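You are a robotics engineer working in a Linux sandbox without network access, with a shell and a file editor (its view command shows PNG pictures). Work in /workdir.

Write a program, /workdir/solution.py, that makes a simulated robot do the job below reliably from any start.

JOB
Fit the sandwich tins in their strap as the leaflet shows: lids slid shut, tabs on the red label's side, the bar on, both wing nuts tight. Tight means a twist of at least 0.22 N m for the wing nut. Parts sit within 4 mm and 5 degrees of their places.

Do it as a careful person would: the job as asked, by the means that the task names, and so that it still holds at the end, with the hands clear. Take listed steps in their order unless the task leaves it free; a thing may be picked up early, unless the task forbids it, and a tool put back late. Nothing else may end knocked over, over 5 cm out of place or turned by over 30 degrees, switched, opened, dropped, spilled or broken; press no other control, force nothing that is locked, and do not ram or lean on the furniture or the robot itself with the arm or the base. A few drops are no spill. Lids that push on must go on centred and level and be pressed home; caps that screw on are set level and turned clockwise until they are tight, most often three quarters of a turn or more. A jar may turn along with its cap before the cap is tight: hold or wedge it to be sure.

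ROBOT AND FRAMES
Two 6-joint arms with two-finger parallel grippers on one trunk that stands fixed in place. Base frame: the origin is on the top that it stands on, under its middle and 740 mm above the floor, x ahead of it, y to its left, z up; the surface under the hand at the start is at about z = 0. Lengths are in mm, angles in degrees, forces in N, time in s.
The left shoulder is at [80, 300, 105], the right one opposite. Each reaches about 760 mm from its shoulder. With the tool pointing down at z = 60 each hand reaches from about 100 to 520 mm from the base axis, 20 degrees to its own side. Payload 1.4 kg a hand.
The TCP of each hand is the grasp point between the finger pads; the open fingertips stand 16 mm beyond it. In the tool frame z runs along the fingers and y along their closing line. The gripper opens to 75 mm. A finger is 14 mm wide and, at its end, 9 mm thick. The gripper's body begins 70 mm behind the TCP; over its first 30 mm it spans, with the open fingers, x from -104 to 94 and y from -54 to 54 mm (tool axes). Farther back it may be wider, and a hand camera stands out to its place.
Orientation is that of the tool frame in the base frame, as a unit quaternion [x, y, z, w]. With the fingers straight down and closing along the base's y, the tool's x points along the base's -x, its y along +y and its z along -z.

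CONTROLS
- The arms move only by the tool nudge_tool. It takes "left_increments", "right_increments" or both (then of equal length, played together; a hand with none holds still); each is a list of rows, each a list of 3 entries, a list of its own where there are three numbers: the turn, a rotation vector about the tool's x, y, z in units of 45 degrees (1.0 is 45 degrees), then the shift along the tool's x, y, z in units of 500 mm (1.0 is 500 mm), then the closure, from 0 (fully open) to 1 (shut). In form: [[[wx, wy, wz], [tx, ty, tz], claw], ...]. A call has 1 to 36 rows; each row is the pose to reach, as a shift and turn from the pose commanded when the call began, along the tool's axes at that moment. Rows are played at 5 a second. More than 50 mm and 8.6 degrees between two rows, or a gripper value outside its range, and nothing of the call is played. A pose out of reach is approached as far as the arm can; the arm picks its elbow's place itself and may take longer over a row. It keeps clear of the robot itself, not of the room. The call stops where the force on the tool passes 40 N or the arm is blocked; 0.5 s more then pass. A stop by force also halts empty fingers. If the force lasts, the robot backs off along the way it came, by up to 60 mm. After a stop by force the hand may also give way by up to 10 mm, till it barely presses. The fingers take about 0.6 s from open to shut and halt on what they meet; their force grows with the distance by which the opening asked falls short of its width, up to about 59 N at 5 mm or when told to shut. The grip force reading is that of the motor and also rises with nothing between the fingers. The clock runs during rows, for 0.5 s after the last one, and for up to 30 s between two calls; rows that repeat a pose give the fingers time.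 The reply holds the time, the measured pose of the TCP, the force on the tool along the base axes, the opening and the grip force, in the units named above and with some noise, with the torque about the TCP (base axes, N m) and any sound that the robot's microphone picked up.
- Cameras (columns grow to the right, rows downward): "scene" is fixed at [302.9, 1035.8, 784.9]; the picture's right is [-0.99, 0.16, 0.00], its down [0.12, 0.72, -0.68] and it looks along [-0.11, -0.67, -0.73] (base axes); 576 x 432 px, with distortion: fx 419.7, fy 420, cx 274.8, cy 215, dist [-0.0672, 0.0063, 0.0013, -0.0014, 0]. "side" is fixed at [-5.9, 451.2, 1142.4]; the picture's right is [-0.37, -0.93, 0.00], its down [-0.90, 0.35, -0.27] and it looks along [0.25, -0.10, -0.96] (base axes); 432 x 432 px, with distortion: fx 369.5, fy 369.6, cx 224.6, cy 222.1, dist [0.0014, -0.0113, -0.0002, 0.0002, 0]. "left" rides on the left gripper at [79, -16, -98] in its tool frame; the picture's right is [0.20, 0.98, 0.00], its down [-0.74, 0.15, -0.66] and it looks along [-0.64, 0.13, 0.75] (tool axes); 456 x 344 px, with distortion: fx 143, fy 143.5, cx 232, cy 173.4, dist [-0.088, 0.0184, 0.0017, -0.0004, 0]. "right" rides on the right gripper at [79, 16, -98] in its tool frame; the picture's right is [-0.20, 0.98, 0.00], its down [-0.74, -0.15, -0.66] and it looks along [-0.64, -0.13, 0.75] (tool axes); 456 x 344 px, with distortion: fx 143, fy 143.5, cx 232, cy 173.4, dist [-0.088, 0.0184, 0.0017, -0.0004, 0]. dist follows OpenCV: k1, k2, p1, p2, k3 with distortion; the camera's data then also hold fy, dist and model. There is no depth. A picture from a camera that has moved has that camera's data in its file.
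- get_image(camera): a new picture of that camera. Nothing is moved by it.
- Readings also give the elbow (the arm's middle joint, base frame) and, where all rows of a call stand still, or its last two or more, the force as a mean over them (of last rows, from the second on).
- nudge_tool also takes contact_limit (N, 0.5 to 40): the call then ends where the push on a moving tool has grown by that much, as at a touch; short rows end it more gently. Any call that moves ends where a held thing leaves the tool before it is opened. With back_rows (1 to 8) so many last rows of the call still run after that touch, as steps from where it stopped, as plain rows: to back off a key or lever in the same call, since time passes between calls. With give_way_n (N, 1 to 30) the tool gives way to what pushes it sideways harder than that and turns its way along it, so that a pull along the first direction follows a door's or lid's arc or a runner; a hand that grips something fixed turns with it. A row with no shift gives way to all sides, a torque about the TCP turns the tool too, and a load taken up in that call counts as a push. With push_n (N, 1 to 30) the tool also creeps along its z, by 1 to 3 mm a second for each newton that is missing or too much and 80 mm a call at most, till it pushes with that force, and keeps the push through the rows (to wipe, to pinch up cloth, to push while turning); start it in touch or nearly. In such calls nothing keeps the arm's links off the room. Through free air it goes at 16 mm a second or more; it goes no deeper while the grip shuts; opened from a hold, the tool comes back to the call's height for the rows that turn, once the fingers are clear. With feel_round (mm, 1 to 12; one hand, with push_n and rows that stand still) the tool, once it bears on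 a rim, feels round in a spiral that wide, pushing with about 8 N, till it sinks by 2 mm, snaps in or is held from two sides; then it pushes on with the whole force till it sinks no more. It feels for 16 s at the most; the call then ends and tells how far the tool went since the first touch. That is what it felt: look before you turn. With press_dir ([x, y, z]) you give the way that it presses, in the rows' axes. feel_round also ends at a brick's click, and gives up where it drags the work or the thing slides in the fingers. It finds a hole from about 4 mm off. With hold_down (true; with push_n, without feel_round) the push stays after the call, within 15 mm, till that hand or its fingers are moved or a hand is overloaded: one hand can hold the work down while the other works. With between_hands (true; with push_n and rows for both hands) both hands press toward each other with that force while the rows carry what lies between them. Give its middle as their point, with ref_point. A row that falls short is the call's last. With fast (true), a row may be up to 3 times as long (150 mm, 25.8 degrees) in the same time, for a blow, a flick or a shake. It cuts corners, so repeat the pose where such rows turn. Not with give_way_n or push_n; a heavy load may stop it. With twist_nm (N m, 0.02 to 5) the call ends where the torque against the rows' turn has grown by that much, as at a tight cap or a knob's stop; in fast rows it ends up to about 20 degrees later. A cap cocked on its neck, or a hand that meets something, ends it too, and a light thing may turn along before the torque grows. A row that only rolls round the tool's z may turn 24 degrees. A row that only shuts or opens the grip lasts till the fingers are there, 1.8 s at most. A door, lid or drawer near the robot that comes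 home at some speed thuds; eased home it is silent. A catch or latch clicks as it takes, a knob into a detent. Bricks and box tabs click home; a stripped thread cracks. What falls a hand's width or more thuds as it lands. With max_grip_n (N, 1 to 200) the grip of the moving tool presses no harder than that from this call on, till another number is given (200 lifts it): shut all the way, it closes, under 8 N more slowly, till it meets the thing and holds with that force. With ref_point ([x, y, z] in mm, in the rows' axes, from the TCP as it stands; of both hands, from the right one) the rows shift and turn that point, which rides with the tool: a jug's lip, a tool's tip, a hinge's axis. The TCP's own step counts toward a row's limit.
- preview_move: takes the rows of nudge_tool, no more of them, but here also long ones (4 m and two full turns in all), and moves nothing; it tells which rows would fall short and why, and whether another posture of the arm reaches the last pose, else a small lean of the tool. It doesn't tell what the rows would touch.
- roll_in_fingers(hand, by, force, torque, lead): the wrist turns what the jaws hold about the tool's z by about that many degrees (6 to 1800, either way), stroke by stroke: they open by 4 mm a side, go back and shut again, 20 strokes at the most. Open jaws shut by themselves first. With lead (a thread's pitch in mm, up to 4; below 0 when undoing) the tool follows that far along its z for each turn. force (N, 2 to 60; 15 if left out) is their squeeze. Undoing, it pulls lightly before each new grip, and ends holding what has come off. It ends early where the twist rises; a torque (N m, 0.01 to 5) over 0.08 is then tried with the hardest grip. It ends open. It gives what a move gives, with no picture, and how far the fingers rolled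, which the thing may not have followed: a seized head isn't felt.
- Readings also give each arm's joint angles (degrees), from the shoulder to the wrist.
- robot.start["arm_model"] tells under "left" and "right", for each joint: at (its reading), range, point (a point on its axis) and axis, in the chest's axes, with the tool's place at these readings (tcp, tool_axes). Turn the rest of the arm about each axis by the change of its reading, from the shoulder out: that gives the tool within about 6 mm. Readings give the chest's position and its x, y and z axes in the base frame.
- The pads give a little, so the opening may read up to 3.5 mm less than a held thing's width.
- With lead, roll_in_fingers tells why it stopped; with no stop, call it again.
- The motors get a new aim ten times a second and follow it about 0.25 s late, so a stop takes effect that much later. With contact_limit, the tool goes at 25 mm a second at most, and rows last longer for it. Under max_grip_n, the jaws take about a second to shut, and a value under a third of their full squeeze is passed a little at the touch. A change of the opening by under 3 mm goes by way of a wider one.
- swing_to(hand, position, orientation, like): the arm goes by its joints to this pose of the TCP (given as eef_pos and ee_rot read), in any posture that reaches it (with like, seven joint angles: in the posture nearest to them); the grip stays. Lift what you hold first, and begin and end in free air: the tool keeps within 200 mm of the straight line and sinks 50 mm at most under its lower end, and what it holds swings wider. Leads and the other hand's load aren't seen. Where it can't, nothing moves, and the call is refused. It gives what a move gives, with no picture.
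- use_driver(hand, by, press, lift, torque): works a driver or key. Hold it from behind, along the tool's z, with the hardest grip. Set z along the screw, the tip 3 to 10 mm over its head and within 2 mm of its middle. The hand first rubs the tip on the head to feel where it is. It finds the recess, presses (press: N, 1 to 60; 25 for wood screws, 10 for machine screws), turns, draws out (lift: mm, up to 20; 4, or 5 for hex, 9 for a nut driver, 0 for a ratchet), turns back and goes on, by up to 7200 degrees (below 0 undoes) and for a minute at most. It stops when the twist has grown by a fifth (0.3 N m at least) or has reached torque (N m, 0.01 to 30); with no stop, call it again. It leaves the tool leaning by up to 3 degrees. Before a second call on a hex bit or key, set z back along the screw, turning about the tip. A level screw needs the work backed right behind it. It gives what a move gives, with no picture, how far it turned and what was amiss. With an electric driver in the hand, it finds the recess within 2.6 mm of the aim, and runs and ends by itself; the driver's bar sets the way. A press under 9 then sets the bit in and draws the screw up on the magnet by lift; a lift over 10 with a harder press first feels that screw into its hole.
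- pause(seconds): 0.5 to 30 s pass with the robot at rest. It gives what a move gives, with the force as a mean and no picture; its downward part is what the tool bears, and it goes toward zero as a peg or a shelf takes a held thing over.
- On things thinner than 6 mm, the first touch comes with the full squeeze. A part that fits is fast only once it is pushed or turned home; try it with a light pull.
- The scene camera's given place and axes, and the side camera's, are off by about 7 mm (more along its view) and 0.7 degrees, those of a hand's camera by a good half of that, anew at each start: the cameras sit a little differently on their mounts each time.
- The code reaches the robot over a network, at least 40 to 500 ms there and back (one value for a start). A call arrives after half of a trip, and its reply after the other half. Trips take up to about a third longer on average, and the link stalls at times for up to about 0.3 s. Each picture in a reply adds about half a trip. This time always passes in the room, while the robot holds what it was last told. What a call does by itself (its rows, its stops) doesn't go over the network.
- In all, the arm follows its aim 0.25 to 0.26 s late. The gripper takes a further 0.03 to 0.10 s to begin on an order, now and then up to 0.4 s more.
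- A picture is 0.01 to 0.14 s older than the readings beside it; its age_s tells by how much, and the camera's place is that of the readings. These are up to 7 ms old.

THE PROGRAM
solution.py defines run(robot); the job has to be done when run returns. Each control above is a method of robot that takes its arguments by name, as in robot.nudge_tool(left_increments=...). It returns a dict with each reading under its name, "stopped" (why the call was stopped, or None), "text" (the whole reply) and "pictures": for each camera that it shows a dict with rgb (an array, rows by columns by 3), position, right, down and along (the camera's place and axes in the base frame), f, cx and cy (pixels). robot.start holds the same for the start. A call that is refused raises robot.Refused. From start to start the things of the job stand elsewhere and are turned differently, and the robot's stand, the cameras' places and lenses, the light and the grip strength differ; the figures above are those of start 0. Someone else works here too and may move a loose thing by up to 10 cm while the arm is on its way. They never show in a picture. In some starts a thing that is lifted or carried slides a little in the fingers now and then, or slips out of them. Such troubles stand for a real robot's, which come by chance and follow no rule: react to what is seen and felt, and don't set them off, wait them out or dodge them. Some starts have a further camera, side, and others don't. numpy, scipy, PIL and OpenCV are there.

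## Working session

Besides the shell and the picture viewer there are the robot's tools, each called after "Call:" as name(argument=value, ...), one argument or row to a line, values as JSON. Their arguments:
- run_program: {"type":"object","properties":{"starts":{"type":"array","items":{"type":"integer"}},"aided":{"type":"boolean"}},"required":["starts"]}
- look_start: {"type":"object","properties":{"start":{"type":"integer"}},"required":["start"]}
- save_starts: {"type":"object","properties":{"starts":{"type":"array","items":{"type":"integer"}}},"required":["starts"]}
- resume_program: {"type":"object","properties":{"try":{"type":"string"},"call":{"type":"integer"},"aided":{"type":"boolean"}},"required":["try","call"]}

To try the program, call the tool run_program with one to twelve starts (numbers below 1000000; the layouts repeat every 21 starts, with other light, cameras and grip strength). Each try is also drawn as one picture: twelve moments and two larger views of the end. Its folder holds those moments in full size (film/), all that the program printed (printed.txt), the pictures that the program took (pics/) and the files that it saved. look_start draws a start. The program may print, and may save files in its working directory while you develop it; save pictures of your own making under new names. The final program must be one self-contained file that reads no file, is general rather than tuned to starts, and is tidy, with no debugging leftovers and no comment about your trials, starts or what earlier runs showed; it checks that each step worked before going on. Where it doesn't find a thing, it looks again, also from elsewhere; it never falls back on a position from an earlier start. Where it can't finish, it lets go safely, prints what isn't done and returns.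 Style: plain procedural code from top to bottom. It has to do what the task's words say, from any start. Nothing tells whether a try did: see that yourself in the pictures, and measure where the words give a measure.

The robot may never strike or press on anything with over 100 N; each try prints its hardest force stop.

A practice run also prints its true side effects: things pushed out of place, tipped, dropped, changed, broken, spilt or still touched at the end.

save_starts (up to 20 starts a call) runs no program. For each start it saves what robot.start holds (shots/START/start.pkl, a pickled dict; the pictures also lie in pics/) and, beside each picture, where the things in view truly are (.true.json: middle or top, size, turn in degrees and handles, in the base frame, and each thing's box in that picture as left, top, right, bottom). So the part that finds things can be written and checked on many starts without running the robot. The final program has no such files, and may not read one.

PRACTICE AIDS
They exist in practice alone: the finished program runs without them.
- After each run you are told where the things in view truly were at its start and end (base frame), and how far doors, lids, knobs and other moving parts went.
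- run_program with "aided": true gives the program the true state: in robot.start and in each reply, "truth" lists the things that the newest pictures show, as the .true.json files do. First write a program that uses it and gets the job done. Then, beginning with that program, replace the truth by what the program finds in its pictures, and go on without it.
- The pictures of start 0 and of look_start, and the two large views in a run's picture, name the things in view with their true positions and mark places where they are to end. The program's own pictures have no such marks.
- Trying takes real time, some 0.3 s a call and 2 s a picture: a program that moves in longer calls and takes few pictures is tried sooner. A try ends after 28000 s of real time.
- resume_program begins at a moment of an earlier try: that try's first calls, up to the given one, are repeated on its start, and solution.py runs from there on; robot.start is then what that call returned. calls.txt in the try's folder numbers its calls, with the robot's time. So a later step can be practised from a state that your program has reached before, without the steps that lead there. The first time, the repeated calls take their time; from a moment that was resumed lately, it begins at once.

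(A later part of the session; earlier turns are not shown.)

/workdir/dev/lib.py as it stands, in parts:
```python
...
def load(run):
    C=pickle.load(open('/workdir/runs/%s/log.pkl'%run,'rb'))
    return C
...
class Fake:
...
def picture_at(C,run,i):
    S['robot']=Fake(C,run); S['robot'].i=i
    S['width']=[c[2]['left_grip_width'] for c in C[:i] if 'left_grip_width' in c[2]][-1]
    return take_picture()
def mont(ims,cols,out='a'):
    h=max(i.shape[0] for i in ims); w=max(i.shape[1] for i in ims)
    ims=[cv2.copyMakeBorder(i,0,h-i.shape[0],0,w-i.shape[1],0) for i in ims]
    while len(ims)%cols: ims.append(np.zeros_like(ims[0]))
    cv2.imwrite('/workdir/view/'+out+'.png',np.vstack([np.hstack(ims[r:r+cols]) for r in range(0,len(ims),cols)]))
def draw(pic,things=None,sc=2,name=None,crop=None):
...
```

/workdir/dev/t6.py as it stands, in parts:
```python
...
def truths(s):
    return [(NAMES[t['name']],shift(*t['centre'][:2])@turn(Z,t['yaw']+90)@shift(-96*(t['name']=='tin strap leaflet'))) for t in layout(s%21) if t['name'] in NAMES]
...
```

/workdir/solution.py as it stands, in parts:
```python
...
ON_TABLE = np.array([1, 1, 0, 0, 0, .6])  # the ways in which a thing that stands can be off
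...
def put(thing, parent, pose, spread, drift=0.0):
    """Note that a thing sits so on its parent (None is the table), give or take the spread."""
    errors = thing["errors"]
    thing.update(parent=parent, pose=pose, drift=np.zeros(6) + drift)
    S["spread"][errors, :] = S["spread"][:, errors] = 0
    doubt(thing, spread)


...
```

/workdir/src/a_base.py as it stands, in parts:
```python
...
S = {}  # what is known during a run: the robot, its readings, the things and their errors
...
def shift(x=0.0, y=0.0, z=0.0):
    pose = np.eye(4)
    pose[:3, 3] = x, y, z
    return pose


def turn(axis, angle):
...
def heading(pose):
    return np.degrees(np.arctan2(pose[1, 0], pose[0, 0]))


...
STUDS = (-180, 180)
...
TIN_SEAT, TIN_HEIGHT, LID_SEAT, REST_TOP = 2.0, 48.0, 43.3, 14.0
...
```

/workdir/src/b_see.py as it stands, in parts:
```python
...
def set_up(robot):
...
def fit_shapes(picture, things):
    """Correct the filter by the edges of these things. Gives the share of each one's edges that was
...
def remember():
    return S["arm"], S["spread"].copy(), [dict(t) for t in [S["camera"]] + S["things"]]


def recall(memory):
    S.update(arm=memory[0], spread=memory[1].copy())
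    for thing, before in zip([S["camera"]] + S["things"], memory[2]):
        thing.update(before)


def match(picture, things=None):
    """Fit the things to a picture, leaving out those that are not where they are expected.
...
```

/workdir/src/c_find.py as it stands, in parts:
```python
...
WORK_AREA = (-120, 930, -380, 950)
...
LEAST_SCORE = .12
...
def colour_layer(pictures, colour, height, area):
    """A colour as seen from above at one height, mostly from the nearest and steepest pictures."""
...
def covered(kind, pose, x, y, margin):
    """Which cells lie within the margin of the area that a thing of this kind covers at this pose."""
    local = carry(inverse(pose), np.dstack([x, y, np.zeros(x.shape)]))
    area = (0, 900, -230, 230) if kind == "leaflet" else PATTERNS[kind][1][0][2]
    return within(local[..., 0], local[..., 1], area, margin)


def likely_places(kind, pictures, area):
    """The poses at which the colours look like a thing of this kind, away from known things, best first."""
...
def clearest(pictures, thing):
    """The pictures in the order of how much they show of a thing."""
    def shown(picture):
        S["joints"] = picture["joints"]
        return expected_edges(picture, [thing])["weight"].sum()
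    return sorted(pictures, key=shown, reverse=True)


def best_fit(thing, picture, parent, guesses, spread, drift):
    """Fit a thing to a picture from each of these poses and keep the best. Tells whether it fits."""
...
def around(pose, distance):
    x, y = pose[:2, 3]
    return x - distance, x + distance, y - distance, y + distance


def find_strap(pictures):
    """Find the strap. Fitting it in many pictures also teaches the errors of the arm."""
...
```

```bash
cd /workdir && cat src/c_find.py src/d_move.py dev/wrap.py dev/y1.py dev/lib.py dev/t6.py
```

```text
# ---------------------------------------------------------------- finding things by their colours

CELL = 3.0
WORK_AREA = (-120, 930, -380, 950)
ROBOT_FEET = ((10, 110, 190, 410), (0, 120, -430, -170), (-60, 60, -60, 60))


def patch(colour, heights, area, hole=(0, 0, 0, 0)):
    """A rectangle (x0, x1, y0, y1) of a thing, less a hole, that shows a colour at all of these heights."""
    return colour, heights, area, hole


# For each kind: the headings to try, and its patches. A minus before a colour means anything else.
PATTERNS = dict(
    strap=(range(0, 360, 4), [patch("plain", (14,), (-53, 53, -192, 192)), patch("red", (13,), (-58, -48, -45, 45)),
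                              patch("wood", (10,), (-75, 75, -215, 215), (-58, 58, -197, 197))]),
    leaflet=(range(0, 360, 4), [patch("light", (0,), (4, 60, -200, 200)),
                                patch("wood", (0,), (-16, -3, -210, 210)),
                                patch("wood", (0,), (4, 25, -275, 275), (0, 30, -240, 240))]),
    tin=(range(0, 180, 6), [patch("brass", (4, 24, 46), (-49, 49, -24, 24)),
                            patch("-brass", (4, 24, 46), (-62, 62, -38, 38), (-53, 53, -29, 29))]),
    lid=(range(0, 360, 8), [patch("-wood", (7,), (-50, 50, -30, 30)), patch("red", (16,), (-47, -20, -4, 4)),
                            patch("wood", (5,), (-63, 63, -43, 43), (-54, 54, -34, 34))]),
    bar=(range(0, 180, 2), [patch("blue", (20,), (-10, 10, -192, 192)),
                            patch("-blue", (20,), (-25, 25, -210, 210), (-14, 14, -195, 195))]),
    nut=(range(0, 180, 15), [patch("plain", (7,), (-5, 5, -11, 11)),
                             patch("wood", (7,), (-30, 30, -33, 33), (-19, 19, -23, 23))]))
LEAST_SCORE = .12


def ramp(values, low, high):
    return np.clip((values - low) / (high - low), 0, 1)


def colour_maps(picture):
    """How much each pixel looks like each colour. The gripper serves as the neutral grey."""
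    if "maps" not in picture:
        hand = np.zeros(picture["rgb"].shape[:2], np.uint8)
        for shape in (picture["fingers"], SHAPES["gripper"]):
            points = carry(inverse(S["camera"]["pose"]), shape["points"])
            for solid in shape["solids"]:
                own = (shape["points"] @ solid["planes"][:, :3].T + solid["planes"][:, 3]).max(1) < .01
                pixels = np.clip(project(picture, points[own & (points[:, 2] > 10)]), -999, 999)
                cv2.fillConvexPoly(hand, cv2.convexHull(np.int32(pixels)), 1)
        red, green, blue = cv2.split(np.log(cv2.GaussianBlur(np.float32(picture["rgb"]), (0, 0), .6) + 8))
        u, v, bright = (channel - np.median(channel[hand > 0]) for channel in (red - green, blue - green, green))
        maps = dict(brass=ramp(-v, .4, .6) * ramp(-v - u, 0, .2), red=ramp(u, .3, .55) * ramp(u + v, 0, .2),
                    blue=ramp(v - u, .3, .6), free=np.float32(cv2.dilate(hand, np.ones((9, 9))) == 0))
        glare = ramp(np.float32(picture["rgb"][..., 0]), 240, 252)
        warm = ramp(u - v + .06 * glare, .11, .2)
        coloured = np.minimum(maps["brass"] + maps["red"] + maps["blue"], 1)
        maps.update(wood=warm * (1 - coloured), plain=(1 - warm) * (1 - coloured))
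        picture["maps"] = dict(maps, light=maps["plain"] * ramp(bright, .5, .8))
    return picture["maps"]


def cells(area):
    """The x and y of each cell of a rectangle."""
    return np.meshgrid(np.arange(area[0], area[1], CELL), np.arange(area[2], area[3], CELL), indexing="ij")


def colour_layer(pictures, colour, height, area):
    """A colour as seen from above at one height, mostly from the nearest and steepest pictures."""
    x, y = cells(area)
    total, weight = np.full(x.shape, .3e-6), np.full(x.shape, 1e-6)
    for picture in pictures:
        camera = tool_at(picture["joints"]) @ S["camera"]["pose"]
        points = carry(inverse(camera), np.dstack([x, y, np.full(x.shape, height)]))
        pixels, maps = np.float32(project(picture, points)), colour_maps(picture)
        free, shown = (cv2.remap(np.float32(maps[name]), pixels, None, cv2.INTER_LINEAR) for name in ("free", colour))
        share = free * (points[..., 2] > 10) * (camera[2, 3] / np.linalg.norm(points, axis=2)) ** 5
        total, weight = total + share * shown, weight + share
    return np.float32(total / weight)


def within(x, y, area, margin=0.0):
    return (x > area[0] - margin) & (x < area[1] + margin) & (y > area[2] - margin) & (y < area[3] + margin)


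def covered(kind, pose, x, y, margin):
    """Which cells lie within the margin of the area that a thing of this kind covers at this pose."""
    local = carry(inverse(pose), np.dstack([x, y, np.zeros(x.shape)]))
    area = (0, 900, -230, 230) if kind == "leaflet" else PATTERNS[kind][1][0][2]
    return within(local[..., 0], local[..., 1], area, margin)


def likely_places(kind, pictures, area):
    """The poses at which the colours look like a thing of this kind, away from known things, best first."""
    headings, patches = PATTERNS[kind]
    layers = []
    for colour, heights, _, _ in patches:
        layer = np.min([colour_layer(pictures, colour.lstrip("-"), z, area) for z in heights], axis=0)
        layers.append(1 - layer if colour.startswith("-") else layer)
    size = CELL * np.ceil(max(np.hypot(np.abs(p[2][:2]).max(), p[2][3]) for p in patches) / CELL)
    square = cells((-size, size + 1, -size, size + 1))
    x, y = cells(area)
    best, best_heading = np.zeros(x.shape), np.zeros(x.shape)
    for angle in headings:
        local = np.tensordot(turn(Z, -angle)[:2, :2], square, 1)
        score = 1
        for layer, (_, _, outer, hole) in zip(layers, patches):
            mask = np.float32(within(*local, outer) & ~within(*local, hole))
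            score = score * cv2.filter2D(layer, -1, mask / mask.sum(), borderType=cv2.BORDER_CONSTANT)
        best_heading[score > best] = angle
        best = np.maximum(best, score)
    for other in known():
        if other["parent"] is not S["hand"]:
            best[covered(other["kind"], place_of(other), x, y, 8)] = 0
    for robot_part in ROBOT_FEET:
        best[within(x, y, robot_part)] = 0
    poses = []
    while best.max() > LEAST_SCORE and len(poses) < 8:
        cell = np.unravel_index(best.argmax(), best.shape)
        poses.append(shift(x[cell], y[cell], REST_TOP * (kind == "bar")) @ turn(Z, best_heading[cell]))
        best[covered(kind, poses[-1], x, y, 20)] = 0
    return poses


def clearest(pictures, thing):
    """The pictures in the order of how much they show of a thing."""
    def shown(picture):
        S["joints"] = picture["joints"]
        return expected_edges(picture, [thing])["weight"].sum()
    return sorted(pictures, key=shown, reverse=True)


def best_fit(thing, picture, parent, guesses, spread, drift):
    """Fit a thing to a picture from each of these poses and keep the best. Tells whether it fits."""
    before, results = remember(), []
    for pose in guesses:
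        recall(before)
        put(thing, parent, pose, spread, drift)
        match(picture, [thing])
        results.append((thing["fit"] or 0, remember()))
    recall(max(results, key=lambda result: result[0])[1])
    return fits(thing)


def fit_on_table(thing, picture, pose):
    if thing["kind"] == "nut":
        guesses = [pose @ turn(Z, angle) for angle in range(0, 180, 20)]
        return best_fit(thing, picture, None, guesses, (5, 5, 0, 0, 0, 12), CREEP)
    return best_fit(thing, picture, None, [pose], 7 * ON_TABLE, CREEP)


def find(things, pictures, area=WORK_AREA):
    """Put things of one kind at the places that look most like them and where their edges show."""
    kind, missing = things[0]["kind"], list(things)
    for thing in things:
        thing["pose"] = None
    for pose in likely_places(kind, pictures, area):
        thing = missing[0]
        put(thing, None, pose, 7 * ON_TABLE)
        if kind in SHAPES and not any(fit_on_table(thing, p, pose) for p in clearest(pictures, thing)[:2]):
            thing["pose"] = None
        elif len(missing) == 1:
            return
        else:
            missing = missing[1:]


def around(pose, distance):
    x, y = pose[:2, 3]
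    return x - distance, x + distance, y - distance, y + distance


def find_strap(pictures):
    """Find the strap. Fitting it in many pictures also teaches the errors of the arm."""
    strap = S["strap"]
    strap["pose"] = None
    memory = remember()
    for rough in likely_places("strap", pictures, WORK_AREA)[:3]:
        put(strap, None, rough, ON_TABLE)
        for first in clearest(pictures, strap)[:3]:
            recall(memory)
            poses = likely_places("strap", [first], around(rough, 300))[:1]
            if poses and best_fit(strap, first, None, poses, 30 * ON_TABLE, CREEP) and strap["fit"] > .68:
                for picture in sorted(pictures, key=lambda p: np.linalg.norm(p["joints"] - first["joints"])):
                    match(picture, [strap])
                return
    recall(memory)


# ---------------------------------------------------------------- moving

FULL_OPENING = 75.0
ROW_LENGTH, ROW_TURN = 35.0, 7.0


def send(poses, hand="left", **options):
    """Play rows that lead from the pose as it reads through these poses. Gives why it stopped, or None."""
    for first in range(0, len(poses), 36):
        start = links(S["joints"])[3] if hand == "left" else read_pose(S["reply"], hand)
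        if first:
            start = poses[first - 1]
        rows, before = [], np.zeros(3)
        for pose in poses[first:first + 36]:
            step = step_between(start, pose)
            angle = np.linalg.norm(step[3:])
            before = step[3:] * (1 - 360 / angle if angle > 90 and step[3:] @ before < 0 else 1)
            rows.append([list(before / 45), list(step[:3] / 500), S["grip"] if hand == "left" else 0.0])
        note_reply(S["robot"].nudge_tool(**{hand + "_increments": rows}, **options))
        if S["reply"]["stopped"]:
            break
    return S["reply"]["stopped"]


def straight(start, end, length=ROW_LENGTH):
    """Poses along a straight line, without the first."""
    step = step_between(start, end)
    distance, angle = gap_between(start, end)
    count = int(max(distance / length, angle / ROW_TURN)) + 1
    return [start @ twist(step * k / count) for k in range(1, count + 1)]


def swing(start, end):
    """Poses that the tool passes when all joints turn evenly, without the first."""
    first, last = joints_for(start), joints_for(end)
    count = int(np.abs(last - first).max() / ROW_TURN) + 1
    while True:
        poses = [tool_at(joints) for joints in np.linspace(first, last, count + 1)]
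        steps = np.max([gap_between(a, b) for a, b in zip(poses, poses[1:])], axis=0)
        excess = (steps / (ROW_LENGTH, ROW_TURN)).max()
        if excess <= 1:
            return poses[1:]
        count = int(count * excess) + 1


def follow(poses, **options):
    """Lead the tool truly through these poses. Gives why it stopped, or None."""
    return send([links(joints_for(pose))[3] for pose in poses], **options)


def here():
    return place_of(S["hand"])


def set_opening(width, **options):
    S["grip"] = float(np.clip(1 - width / FULL_OPENING, 0, 1))
    send([links(S["joints"])[3]] * 3, **options)


def overlook(azimuth, reach=230, roll=0):
    """A pose well above everything on the table."""
    return FOOT @ turn(Z, azimuth) @ shift(reach, 0, 172) @ pointing(0, 5) @ turn(Z, roll)


SURVEY = ([overlook(azimuth) for azimuth in (-55, -20, 15, 50, 85)]
          + [overlook(azimuth, 270, 90) for azimuth in (60, 30, 0, -30, -60)])


def park_right_arm():
    parked = shift(60, -300, 190) @ turn(Z, -15) @ shift(230) @ pointing(0, 10)
    send(straight(read_pose(S["reply"], "right"), parked), hand="right")

# ---- development only
import pickle, time, base64, zlib, traceback
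CALLS=[]; MARKS=[]
np.set_printoptions(precision=2,suppress=True,linewidth=200)
def slim(r):
    r=dict(r); r['pictures']={c:{k:v for k,v in p.items() if k!='rgb'} for c,p in r.get('pictures',{}).items()}; r.pop('arm_model',None); return r
class Logged:
    def __init__(s,robot): s.r=robot; s.start=robot.start; s.Refused=robot.Refused; CALLS.append(('start',{},slim(robot.start),None))
    def __getattr__(s,name):
        def call(**kw):
            state=snapshot()
            r=getattr(s.r,name)(**kw); CALLS.append((name,kw,slim(r),state))
            if 'truth' in r: S['truth']=r['truth']
            if name!='get_image':
                notes=[l for l in r['text'].split('\n') if l and not l.startswith(('clock','left_','right_','chest','left joints','right joints'))]
                if notes or r['stopped']: print('   #%d'%(len(CALLS)-1),r['stopped'],notes)
            return r
        return call
def snapshot():
    return pickle.dumps({k:v for k,v in S.items() if k not in('robot','reply','truth','pictures','wood_map')})
def dump(): pickle.dump(CALLS,open('log.pkl','wb'))
def say(*a): print('#%d'%(len(CALLS)-1),*a)
def run(robot):
    try:
        set_up(Logged(robot)); take_picture(); park_right_arm(); say(S['reply']['right_eef_pos'])
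        follow(swing(here(),FOOT@shift(270,0,200)@pointing(0,20)) if joints_for(here())[0]>-40 else swing(here(),overlook(60)))
        set_opening(30); take_picture(); set_opening(75); take_picture()
        for pose in SURVEY:
            follow(swing(here(),pose)); take_picture()
        rng=np.random.default_rng(int(abs(robot.start['left_eef_pos'][2])*10))
        for k in range(5):
            goal=FOOT@turn(Z,rng.uniform(-30,10))@shift(rng.uniform(190,330),0,rng.uniform(125,135))@pointing(0,rng.uniform(0,15))@turn(Z,rng.uniform(-40,40))
            follow(swing(here(),goal)); say('go',step_between(goal,here()))
            for i in range(3): follow([goal]); say('  fix',step_between(goal,here()))
            for j in range(4):
                goal=shift(z=-4)@goal; follow(straight(here(),goal,2),**({'contact_limit':4} if k%2 else {})); say('  down',step_between(goal,here()),S['reply']['left_wrist_force'])
        take_picture()
    finally: dump()
import sys,pickle,time,glob,os,json
for f in sorted(glob.glob('/workdir/src/[a-z]_*.py')): exec(compile(open(f).read(),f,'exec'))
np.set_printoptions(precision=2,suppress=True,linewidth=200)
def load(run):
    C=pickle.load(open('/workdir/runs/%s/log.pkl'%run,'rb'))
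    return C
def rgb(C,run,i,cam='left'):
    fs=sorted(glob.glob('/workdir/runs/%s/pics/*_%s.png'%(run,cam)),key=lambda f:int(os.path.basename(f).split('_')[0]))
    idx=[k for k,c in enumerate(C) if c[0]=='get_image' and c[1]['camera']==cam]
    return cv2.imread(fs[len(fs)-len(idx)+idx.index(i)])[...,::-1].copy()
class Fake:
    def __init__(s,C,run): s.C=C; s.run=run; s.start=C[0][2]; s.i=0
    def get_image(s,camera):
        r=s.C[s.i][2]; return dict(r,pictures={camera:dict(r['pictures'][camera],rgb=rgb(s.C,s.run,s.i,camera))})
def picture_at(C,run,i):
    S['robot']=Fake(C,run); S['robot'].i=i
    S['width']=[c[2]['left_grip_width'] for c in C[:i] if 'left_grip_width' in c[2]][-1]
    return take_picture()
def mont(ims,cols,out='a'):
    h=max(i.shape[0] for i in ims); w=max(i.shape[1] for i in ims)
    ims=[cv2.copyMakeBorder(i,0,h-i.shape[0],0,w-i.shape[1],0) for i in ims]
    while len(ims)%cols: ims.append(np.zeros_like(ims[0]))
    cv2.imwrite('/workdir/view/'+out+'.png',np.vstack([np.hstack(ims[r:r+cols]) for r in range(0,len(ims),cols)]))
def draw(pic,things=None,sc=2,name=None,crop=None):
    im=cv2.resize(np.ascontiguousarray(pic['rgb'][...,::-1]),None,fx=sc,fy=sc,interpolation=cv2.INTER_CUBIC)
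    things=known(*SHAPES) if things is None else things
    if things:
        S['joints']=pic['joints']; E=expected_edges(pic,things)
        if len(E['owner']):
            pl,cr=search_edges(pic,E,3); ok=(cr*np.exp(-.5*(pl/.7)**2)).sum(1)>.1
            for u,o in zip(E['pixels'],ok): cv2.circle(im,tuple(int(x*16) for x in (u+.5)*sc-.5),5*sc,(0,255,0) if o else (0,0,255),-1,cv2.LINE_AA,4)
    if crop: im=im[crop[1]*sc:crop[3]*sc,crop[0]*sc:crop[2]*sc]
    im=np.ascontiguousarray(im[::-1,::-1])
    if name is not None: cv2.putText(im,str(name),(4,16),0,.5,(255,0,255),1)
    return im
from lib import *
from lay import layout
NAMES={'tin strap':'strap','sandwich tin':'tin','sliding lid':'lid','locking bar':'bar','wing nut':'nut','tin strap leaflet':'leaflet'}
def truths(s):
    return [(NAMES[t['name']],shift(*t['centre'][:2])@turn(Z,t['yaw']+90)@shift(-96*(t['name']=='tin strap leaflet'))) for t in layout(s%21) if t['name'] in NAMES]
if __name__=='__main__':
  for run in sys.argv[1:]:
    t0=time.time(); C=load(run); set_up(Fake(C,run)); P=[picture_at(C,run,i) for i,c in enumerate(C) if c[0]=='get_image']
    for p in P[:3]: fit_shapes(p,[S['hand']])
    P=P[3:13]; find_strap(P)
    if S['strap']['pose'] is None: print(run,'no strap'); continue
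    t1=time.time()
    for kind in list(COUNTS)[1:]: find([t for t in S['things'] if t['kind']==kind],P)
    t2=time.time(); F={id(t):[] for t in S['things']}
    for p in P:
        match(p)
        for t in known():
            if t['fit'] is not None: F[id(t)].append(round(t['fit']*100))
    print(run,S['arm'][[1,2,3,4,5,12,13,14]],np.array([t1-t0,t2-t1,time.time()-t2]).round(),end=' ')
    T=truths(int(run.split('start')[1])); G=[p for k,p in T if k=='strap'][0]@inverse(S['strap']['pose'])
    for t in S['things']:
        if t['pose'] is None: print('  ',t['kind'],'MISSING'); continue
        e=min((step_between(p,G@t['pose']) for k,p in T if k==t['kind']),key=lambda e:np.hypot(*e[:2]))
        print('%s %d/%d/%d'%(t['kind'][:2],np.hypot(*e[:2]),(e[5]+90)%180-90 if t['kind'] in('tin','bar','nut') else e[5],min(F[id(t)] or [0])),end=' ')
    print()
    mont([draw(p,None,1) for p in P[:9]],3)
    L=[colour_layer(P,c,z,WORK_AREA)[::-1,::-1] for c,z in(('wood',5),('plain',7),('light',0),('red',14),('brass',24),('blue',20))]
    mont([np.uint8(np.dstack([l]*3)*255) for l in L],3,'b')
```

```bash
cd /workdir/dev && export OMP_NUM_THREADS=1 && cat t7.py; cat o1.txt o2.txt; cat lay.py; python t6.py 010_start12; python t7.py 2>&1 | tail -20
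```

```text
from t6 import *
run='010_start12'; C=load(run); set_up(Fake(C,run)); P=[picture_at(C,run,i) for i,c in enumerate(C) if c[0]=='get_image']
for p in P[:3]: print(fit_shapes(p,[S['hand']]),step_between(MOUNT,S['camera']['pose']))
P=P[3:13]; strap=S['strap']; find([strap],P,confirm=False); print(strap['score'],strap['pose'][:2,3],heading(strap['pose']))
area,memory=around(strap,280),remember(); ims=[]
for first in clearest(P,strap)[:3]:
    find([strap],[first],area,confirm=False); print(strap['score'],strap['pose'][:2,3],heading(strap['pose'])); ims.append(draw(first,None,1))
    doubt(strap,30*ON_TABLE); S['joints']=first['joints']; print(fit_shapes(first,[strap]),S['arm']); ims.append(draw(first,None,1)); recall(memory)
run='010_start13'; C=load(run); set_up(Fake(C,run)); P=[picture_at(C,run,i) for i,c in enumerate(C) if c[0]=='get_image']
for p in P[:3]: fit_shapes(p,[S['hand']])
P=P[3:13]; find_strap(P); N=S['things'][-2:]; find(N,P); print([n['pose'][:2,3] for n in N])
ims+=[draw(p,N,1) for p in clearest(P,N[1])[:2]]
mont(ims,4)
010_start12 no strap
010_start13 [ 0.42  0.11  0.72 -1.73 -1.54  0.74  0.13 -0.87] [11. 25.  3.] st 0/0/57 le 9/0/0 ti 2/0/81 ti 1/0/79 ti 1/1/80 ti 2/0/80 li 1/0/81 li 1/0/76 li 0/0/79 li 0/0/75 ba 0/0/76 nu 0/-3/60 nu 1/0/75 
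import json,glob,numpy as np
def layout(s):
    out=[]
    for f in glob.glob('/workdir/shots/%d/pics/*.true.json'%s):
        for t in json.load(open(f))['things']:
            if not any(t['name']==u['name'] and t['centre']==u['centre'] for u in out): out.append(t)
    return out
010_start12 no strap
[np.float64(0.7557557801393342)] [ 0.75  0.28 -0.59  0.07 -0.11 -0.15]
[np.float64(0.764699465468168)] [ 0.68  0.28 -0.54  0.09 -0.1  -0.16]
[np.float64(0.7675919392451809)] [ 0.75  0.27 -0.64  0.1  -0.13 -0.16]
Traceback (most recent call last):
  File "/workdir/dev/t7.py", line 4, in <module>
    P=P[3:13]; strap=S['strap']; find([strap],P,confirm=False); print(strap['score'],strap['pose'][:2,3],heading(strap['pose']))
                                 ~~~~^^^^^^^^^^^^^^^^^^^^^^^^^
TypeError: find() got an unexpected keyword argument 'confirm'
```

```bash
cd /workdir/dev && export OMP_NUM_THREADS=1 && cat > t7.py <<'E'
from t6 import *
run='010_start12'; C=load(run); set_up(Fake(C,run)); P=[picture_at(C,run,i) for i,c in enumerate(C) if c[0]=='get_image']
for p in P[:3]: fit_shapes(p,[S['hand']])
P=P[3:13]
mont([draw(p,[],1) for p in P[:9]],3)
L=[colour_layer(P,c,z,WORK_AREA)[::-1,::-1] for c,z in(('wood',5),('plain',7),('light',0),('red',14),('brass',24),('blue',20))]
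mont([np.uint8(np.dstack([l]*3)*255) for l in L],3,'b')
strap=S['strap']; memory=remember()
for rough in likely_places("strap", P, WORK_AREA)[:3]:
    print('rough',rough[:2,3],heading(rough))
    put(strap, None, rough, ON_TABLE)
    for first in clearest(P, strap)[:3]:
        recall(memory)
        poses = likely_places("strap", [first], around(rough, 300))[:1]
        print([ (p[:2,3],heading(p)) for p in poses])
        if poses: print(best_fit(strap, first, None, poses, 30 * ON_TABLE, CREEP), strap["fit"],S['arm'])
print([(k,p[:2,3],heading(p)) for k,p in truths(12) if k=='strap'])
E
python t7.py
```

```text
[('strap', array([326., 253.]), np.float64(-1.0))]
```

View /workdir/view/a.png

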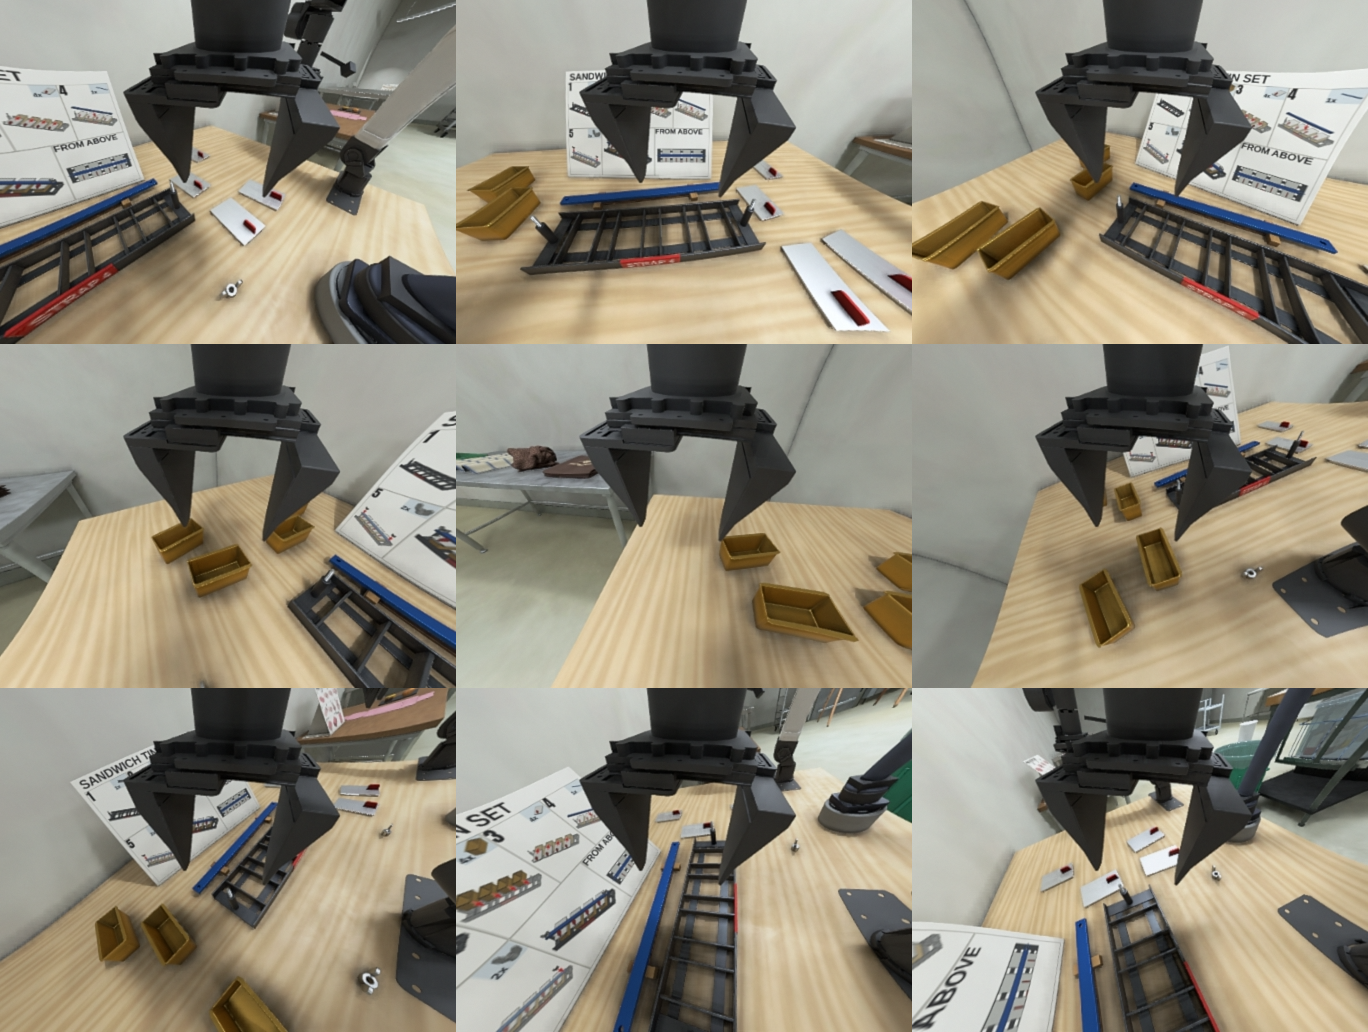

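View /workdir/view/b.png

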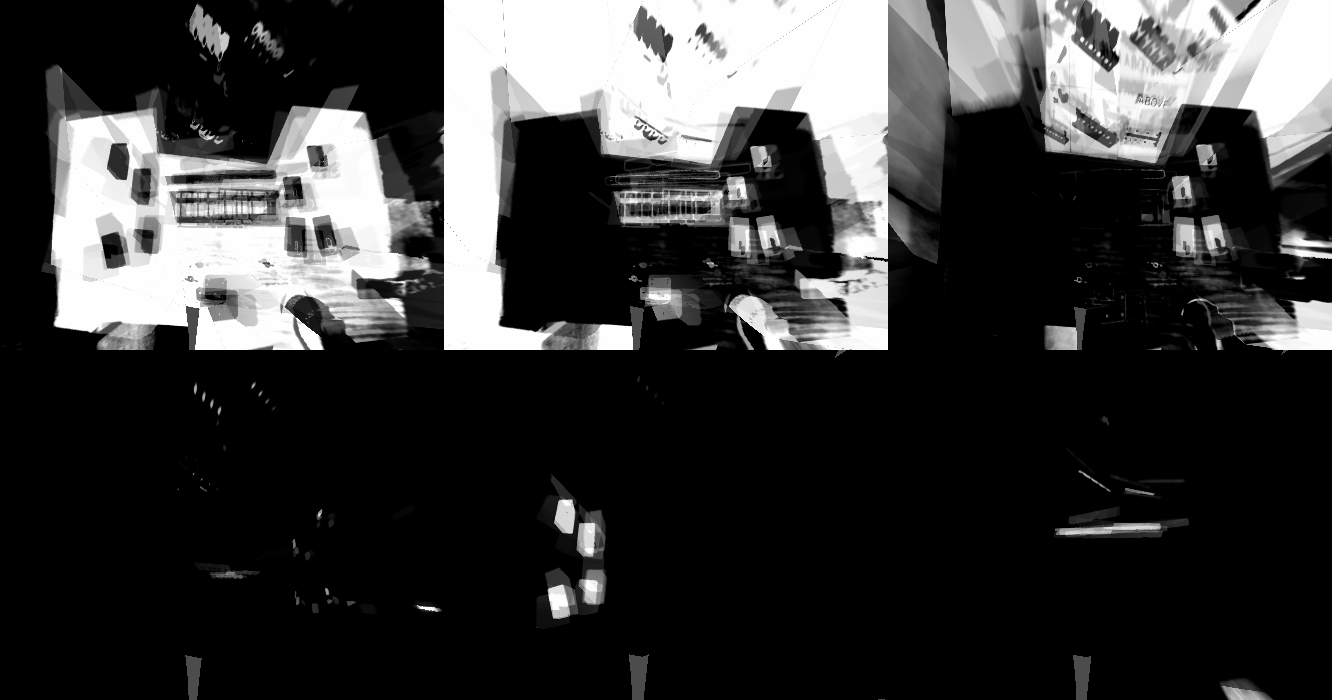

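```bash
cd /workdir && export OMP_NUM_THREADS=1 && python - <<'E'
p='src/c_find.py'; s=open(p).read()
s=s.replace('''    """The poses at which the colours look like a thing of this kind, away from known things, best first."""''','''    """Scores and poses at which the colours look like a thing of this kind, away from known things, best first."""''')
s=s.replace('''    poses = []
    while best.max() > LEAST_SCORE and len(poses) < 8:
        cell = np.unravel_index(best.argmax(), best.shape)
        poses.append(shift(x[cell], y[cell], REST_TOP * (kind == "bar")) @ turn(Z, best_heading[cell]))
        best[covered(kind, poses[-1], x, y, 20)] = 0
    return poses
''','''    places = []
    while best.max() > LEAST_SCORE and len(places) < 8:
        cell = np.unravel_index(best.argmax(), best.shape)
        pose = shift(x[cell], y[cell], REST_TOP * (kind == "bar")) @ turn(Z, best_heading[cell])
        places.append((best[cell], pose))
        best[covered(kind, pose, x, y, 20)] = 0
    return places
''')
s=s.replace("    for pose in likely_places(kind, pictures, area):","    for _, pose in likely_places(kind, pictures, area):")
i=s.index('def find_strap')
s=s[:i]+'''def find_strap(pictures):
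    """Find the strap in one picture and follow it through the others, which teaches the errors of the arm."""
    strap = S["strap"]
    strap["pose"] = None
    memory = remember()
    places = [(*place, picture) for picture in pictures for place in likely_places("strap", [picture], WORK_AREA)[:1]]
    for _, pose, first in sorted(places, key=lambda place: -place[0]):
        if best_fit(strap, first, None, [pose], 30 * ON_TABLE, CREEP):
            shares = []
            for picture in sorted(pictures, key=lambda p: np.linalg.norm(p["joints"] - first["joints"])):
                match(picture, [strap])
                shares += [strap["fit"]] if strap["fit"] else []
            if len(shares) > 2 and np.median(shares) > .65:
                return
        recall(memory)
'''
open(p,'w').write(s)
E
cd dev; (python t6.py 010_start12 010_start0 010_start3 010_start6 010_start9 010_start10 > o1.txt 2>&1 &  python t6.py 010_start11 010_start13 010_start14 010_start15 010_start19 010_start20 > o2.txt 2>&1; wait); cat o1.txt o2.txt
```

```text
010_start12 [ 0.12 -1.8  -7.77  2.43 -0.06 -1.24  0.3   0.33] [48. 20.  5.] st 0/0/64 le 3/0/0 ti 2/0/78 ti 4/0/81 ti 2/0/78 ti 5/0/51 li 1/0/79 li 2/0/77 li 2/0/83 li 2/0/80 ba 0/0/74 nu 0/0/50 nu 0/-1/69 
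010_start0 [ 0.24 -0.69 -2.69  1.3   0.72 -1.78  0.16 -0.87] [47. 25.  4.] st 0/0/66 le 22/0/0 ti 3/0/78 ti 2/0/76 ti 5/0/79 ti 1/0/79 li 4/0/83 li 2/0/75 li 3/0/82 li 2/0/82 ba 1/0/73 nu 1/0/66 nu 0/0/69 
010_start3 [ 0.17  0.31  1.66 -1.25  0.34  0.33  0.15 -0.67] [50. 20.  4.] st 0/0/63 le 18/1/0 ti 4/0/82 ti 2/0/83 ti 1/0/82 ti 1/0/69 li 2/0/77 li 2/0/82 li 3/0/82 li 1/0/76 ba 0/0/79 nu 4/-23/8 nu 1/-3/68 
010_start6 [ 0.86 -0.22 -0.83 -2.12 -2.24 -0.97  0.17 -1.46] [43. 20.  4.] st 0/0/61 le 16/-1/0 ti 1/0/80 ti 1/0/63 ti 1/0/81 ti 0/0/78 li 1/0/78 li 1/0/83 li 2/0/82 li 1/0/81 ba 0/0/76 nu 0/0/32 nu 0/0/69 
010_start9 [ 0.84  1.2   4.12 -1.31  0.32  0.15  0.3  -1.47] [43. 22.  3.] st 0/0/64 le 19/0/0 ti 3/0/77 ti 1/0/79 ti 2/0/84 ti 5/0/81 li 3/0/82 li 3/0/82 li 2/0/80 li 2/0/80 ba 1/0/71 nu 0/0/67 nu 0/0/66 
010_start10 [ 0.62 -0.48 -0.33  2.87 -1.3  -0.42  0.08 -1.  ] [38. 18.  3.] st 0/0/60 le 15/0/0 ti 3/1/78 ti 3/1/74 ti 1/0/72 ti 0/0/69 li 3/0/80 li 1/0/78 li 3/0/79 li 3/0/81 ba 0/0/73 nu 1/0/57 nu 1/-7/59 
010_start11 [ 0.7  -0.05  1.03 -3.03  1.85 -0.01  0.17 -1.15] [44. 19.  4.] st 0/0/59 le 11/2/0 ti 0/0/69 ti 1/0/82 ti 2/0/76 ti 3/0/83 li 2/-1/78 li 2/-1/44 li 1/0/72 li 1/1/63 ba 1/0/77 nu 1/-1/68 nu 0/0/67 
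010_start13 [ 0.38  0.01  0.83 -1.77 -1.6   0.37  0.11 -0.83] [46. 34.  4.] st 0/0/57 le 7/0/0 ti 2/0/81 ti 1/0/79 ti 1/1/80 ti 2/0/80 li 1/0/79 li 0/0/79 li 0/0/77 li 0/0/75 ba 0/0/77 nu 0/-5/58 nu 1/0/75 
010_start14 [ 0.62 -0.52 -0.08 -1.36 -0.73 -0.28  0.36 -1.14] [49. 20.  5.] st 0/0/54 le 17/0/0 ti 2/0/81 ti 0/1/71 ti 3/0/81 ti 2/0/74 li 2/0/80 li 3/0/82 li 3/0/81 li 1/0/80 ba 0/0/75 nu 2/29/44 nu 1/1/61 
010_start15 [ 0.94 -0.05 -0.09  0.05 -1.81 -0.43 -0.01 -1.49] [43. 19.  3.] st 0/0/71 le 13/0/0 ti 0/1/86 ti 0/1/84 ti 1/0/85 ti 0/0/83 li 0/0/60 li 0/0/82 li 0/0/83 li 0/0/78 ba 0/0/79 nu 0/0/78 nu 0/0/81 
010_start19 [ 1.06 -0.06  0.58  0.42 -1.21 -0.4   0.31 -1.59] [43. 21.  4.] st 0/0/63 le 12/2/0 ti 1/0/81 ti 0/0/70 ti 1/0/75 ti 2/0/81 li 1/0/73 li 1/0/80 li 2/0/77 li 0/0/81 ba 0/0/77 nu 1/-10/52 nu 1/0/66 
010_start20 [ 0.07  0.62  2.3   0.16 -0.2  -0.93  0.06 -0.91] [38. 17.  3.] st 0/0/63 le 4/-1/0 ti 2/0/82 ti 1/0/76 ti 1/0/76 ti 3/0/80 li 3/0/82 li 3/0/81 li 1/0/74 li 2/0/81 ba 0/0/75 nu 1/-2/62 nu 0/0/69 
```

```bash
cd /workdir/dev && export OMP_NUM_THREADS=1 && sed -i 's/places = \[(\*place, picture) for picture in pictures for place in likely_places("strap", \[picture\], WORK_AREA)\[:1\]\]/places = [(*place, picture) for picture in pictures\n              for place in likely_places("strap", [picture], around(tool_at(picture["joints"]), 380))[:1]]/' ../src/c_find.py && cat > t8.py <<'E'
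from t6 import *
im=np.full((3*330,7*260,3),255,np.uint8)
for s in range(21):
    T=truths(s); o=np.array([(s%7)*260+ 185,(s//7)*330+270])
    def px(p): return np.int32(np.round(o+np.c_[-p[:,1],-p[:,0]]*.19*np.array([1,1.0])+[0,0]))
    def pol(p): 
        d=p[:2]-[60,300]; return np.hypot(*d),np.degrees(np.arctan2(d[1],d[0]))
    line='%2d'%s
    for kind in('strap','nut','tin','lid'):
        for k,p in T:
            if k!=kind: continue
            if k=='strap':
                line+=' st %d/%d/%d'%(*pol(p[:,3]),heading(p))+' studs '+' '.join('%d/%d'%pol((p@shift(y=y))[:,3]) for y in STUDS)
            else:
                r,a=pol(p[:,3]); line+=' %s%d/%d/%d'%(k[0],r,a,(heading(p)-a+180)%360-180 if k=='lid' else (heading(p)-a+90)%180-90)
    print(line)
E
python t8.py
```

```text
 0 st 258/-9/6 studs 353/-39 272/29 n153/43/-32 n168/-38/40 t295/57/-58 t414/61/-59 t392/36/-25 t527/45/-27 l357/-55/50 l481/-65/55 l460/-40/42 l574/-46/53
 1 st 254/-7/0 studs 329/-40 292/30 n121/57/-54 n143/-45/-78 t322/47/-49 t383/72/-86 t451/32/-23 t468/54/-58 l333/-59/60 l472/-66/100 l436/-44/51 l542/-49/60
 2 st 254/-6/0 studs 328/-39 294/30 n222/-74/-74 t311/49/-32 t365/74/-83 t419/32/-33 t530/41/-29 l346/-61/58 l423/-74/67 l436/-42/37 l574/-44/14
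 3 st 260/-9/-5 studs 326/-42 305/26 n174/29/-70 n183/-80/-43 t326/47/-50 t382/60/-78 t475/26/-55 t516/42/-64 l346/-62/56 l449/-69/95 l439/-44/39 l533/-56/63
 4 st 262/-9/-5 studs 328/-42 307/26 n151/49/-36 n186/-62/-73 t320/49/-28 t398/66/-85 t418/33/-33 t457/48/-64 l349/-60/60 l444/-68/53 l451/-40/47 l530/-56/48
 5 st 247/-6/3 studs 327/-38 282/33 n113/62/-51 n195/-51/-81 t293/56/-58 t360/76/-64 t397/35/-37 t540/42/-37 l362/-55/43 l492/-64/95 l456/-39/38 l582/-46/37
 6 st 255/-2/6 studs 333/-34 289/35 n165/69/71 n153/-68/-71 t332/47/-49 t403/62/-42 t439/35/-34 t497/49/-56 l327/-66/56 l449/-70/78 l436/-43/41 l553/-46/70
 7 st 249/-6/0 studs 324/-40 289/31 n166/48/-36 n206/-40/-82 t324/50/-57 t369/67/-83 t454/33/-30 t525/46/-53 l337/-64/72 l433/-72/107 l412/-43/50 l488/-58/57
 8 st 275/-4/0 studs 341/-36 317/29 n157/32/-82 n261/-65/-81 t306/48/-49 t407/57/-40 t412/35/-32 t539/39/-21 l343/-64/69 l468/-68/92 l525/-34/28 l545/-53/66
 9 st 272/-2/-2 studs 327/-35 325/31 n146/13/-13 n238/-53/67 t304/53/-57 t433/60/-56 t411/36/-21 t527/38/-36 l314/-66/64 l447/-70/69 l383/-45/46 l536/-54/61
10 st 239/-4/-1 studs 308/-40 290/33 n130/41/-68 n160/-45/56 t290/57/-57 t410/60/-70 t364/37/-41 t531/38/-40 l324/-68/68 l439/-74/80 l461/-40/46 l544/-53/58
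11 st 366/-14/-44 studs 317/-43 482/4 n359/9/-59 n147/6/-22 t463/23/-70 t574/28/-60 t605/1/-54 t721/2/-27 l256/-69/29 l362/-83/33 l393/-59/7 l543/-55/33
12 st 270/-10/-1 studs 347/-40 300/26 n130/62/-69 n216/-69/55 t285/59/-65 t370/73/-60 t415/37/-40 t542/37/-43 l339/-62/58 l433/-68/78 l435/-42/48 l598/-41/44
13 st 354/-16/-45 studs 310/-46 469/3 n443/17/66 n187/-14/26 t529/10/-65 t525/27/-83 t667/-3/-43 t668/14/-78 l280/-65/19 l352/-79/52 l442/-59/15 l515/-70/18
14 st 254/-9/-4 studs 326/-43 296/27 n148/38/-31 n120/-52/-81 t265/57/-56 t391/68/85 t388/35/-37 t523/44/-16 l336/-59/52 l487/-65/60 l429/-44/47 l582/-47/73
15 st 390/-16/-46 studs 339/-43 504/1 n279/16/-84 n205/-50/21 t509/13/-44 t618/16/-70 t631/-3/-43 t728/3/-36 l302/-64/10 l347/-80/29 l464/-54/7 l494/-74/36
16 st 257/-8/4 studs 344/-39 280/30 n182/48/-45 n212/-67/-59 t271/59/-66 t379/66/82 t421/30/-25 t563/34/4 l341/-61/73 l419/-75/60 l435/-42/57 l530/-55/33
17 st 248/-6/-4 studs 313/-41 300/30 n216/62/-76 n165/-80/-67 t307/53/-61 t412/59/-75 t384/36/-36 t575/34/-57 l333/-62/51 l464/-67/78 l502/-37/43 l585/-43/41
18 st 268/-2/-3 studs 322/-36 323/31 n162/39/-48 n126/-68/60 t277/60/-46 t406/60/-68 t412/36/-49 t539/31/7 l353/-55/49 l451/-70/110 l513/-36/41 l565/-45/57
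19 st 235/-9/-1 studs 316/-43 276/31 n190/53/-83 n125/-46/71 t285/57/-55 t406/67/86 t367/39/-18 t476/47/-16 l345/-59/47 l460/-70/72 l507/-35/33 l593/-43/40
20 st 231/-5/-1 studs 303/-41 283/34 n133/23/-66 n209/-71/-84 t310/49/-35 t401/63/-61 t438/33/-33 t488/47/-17 l332/-62/62 l452/-68/38 l432/-40/21 l550/-49/61
```

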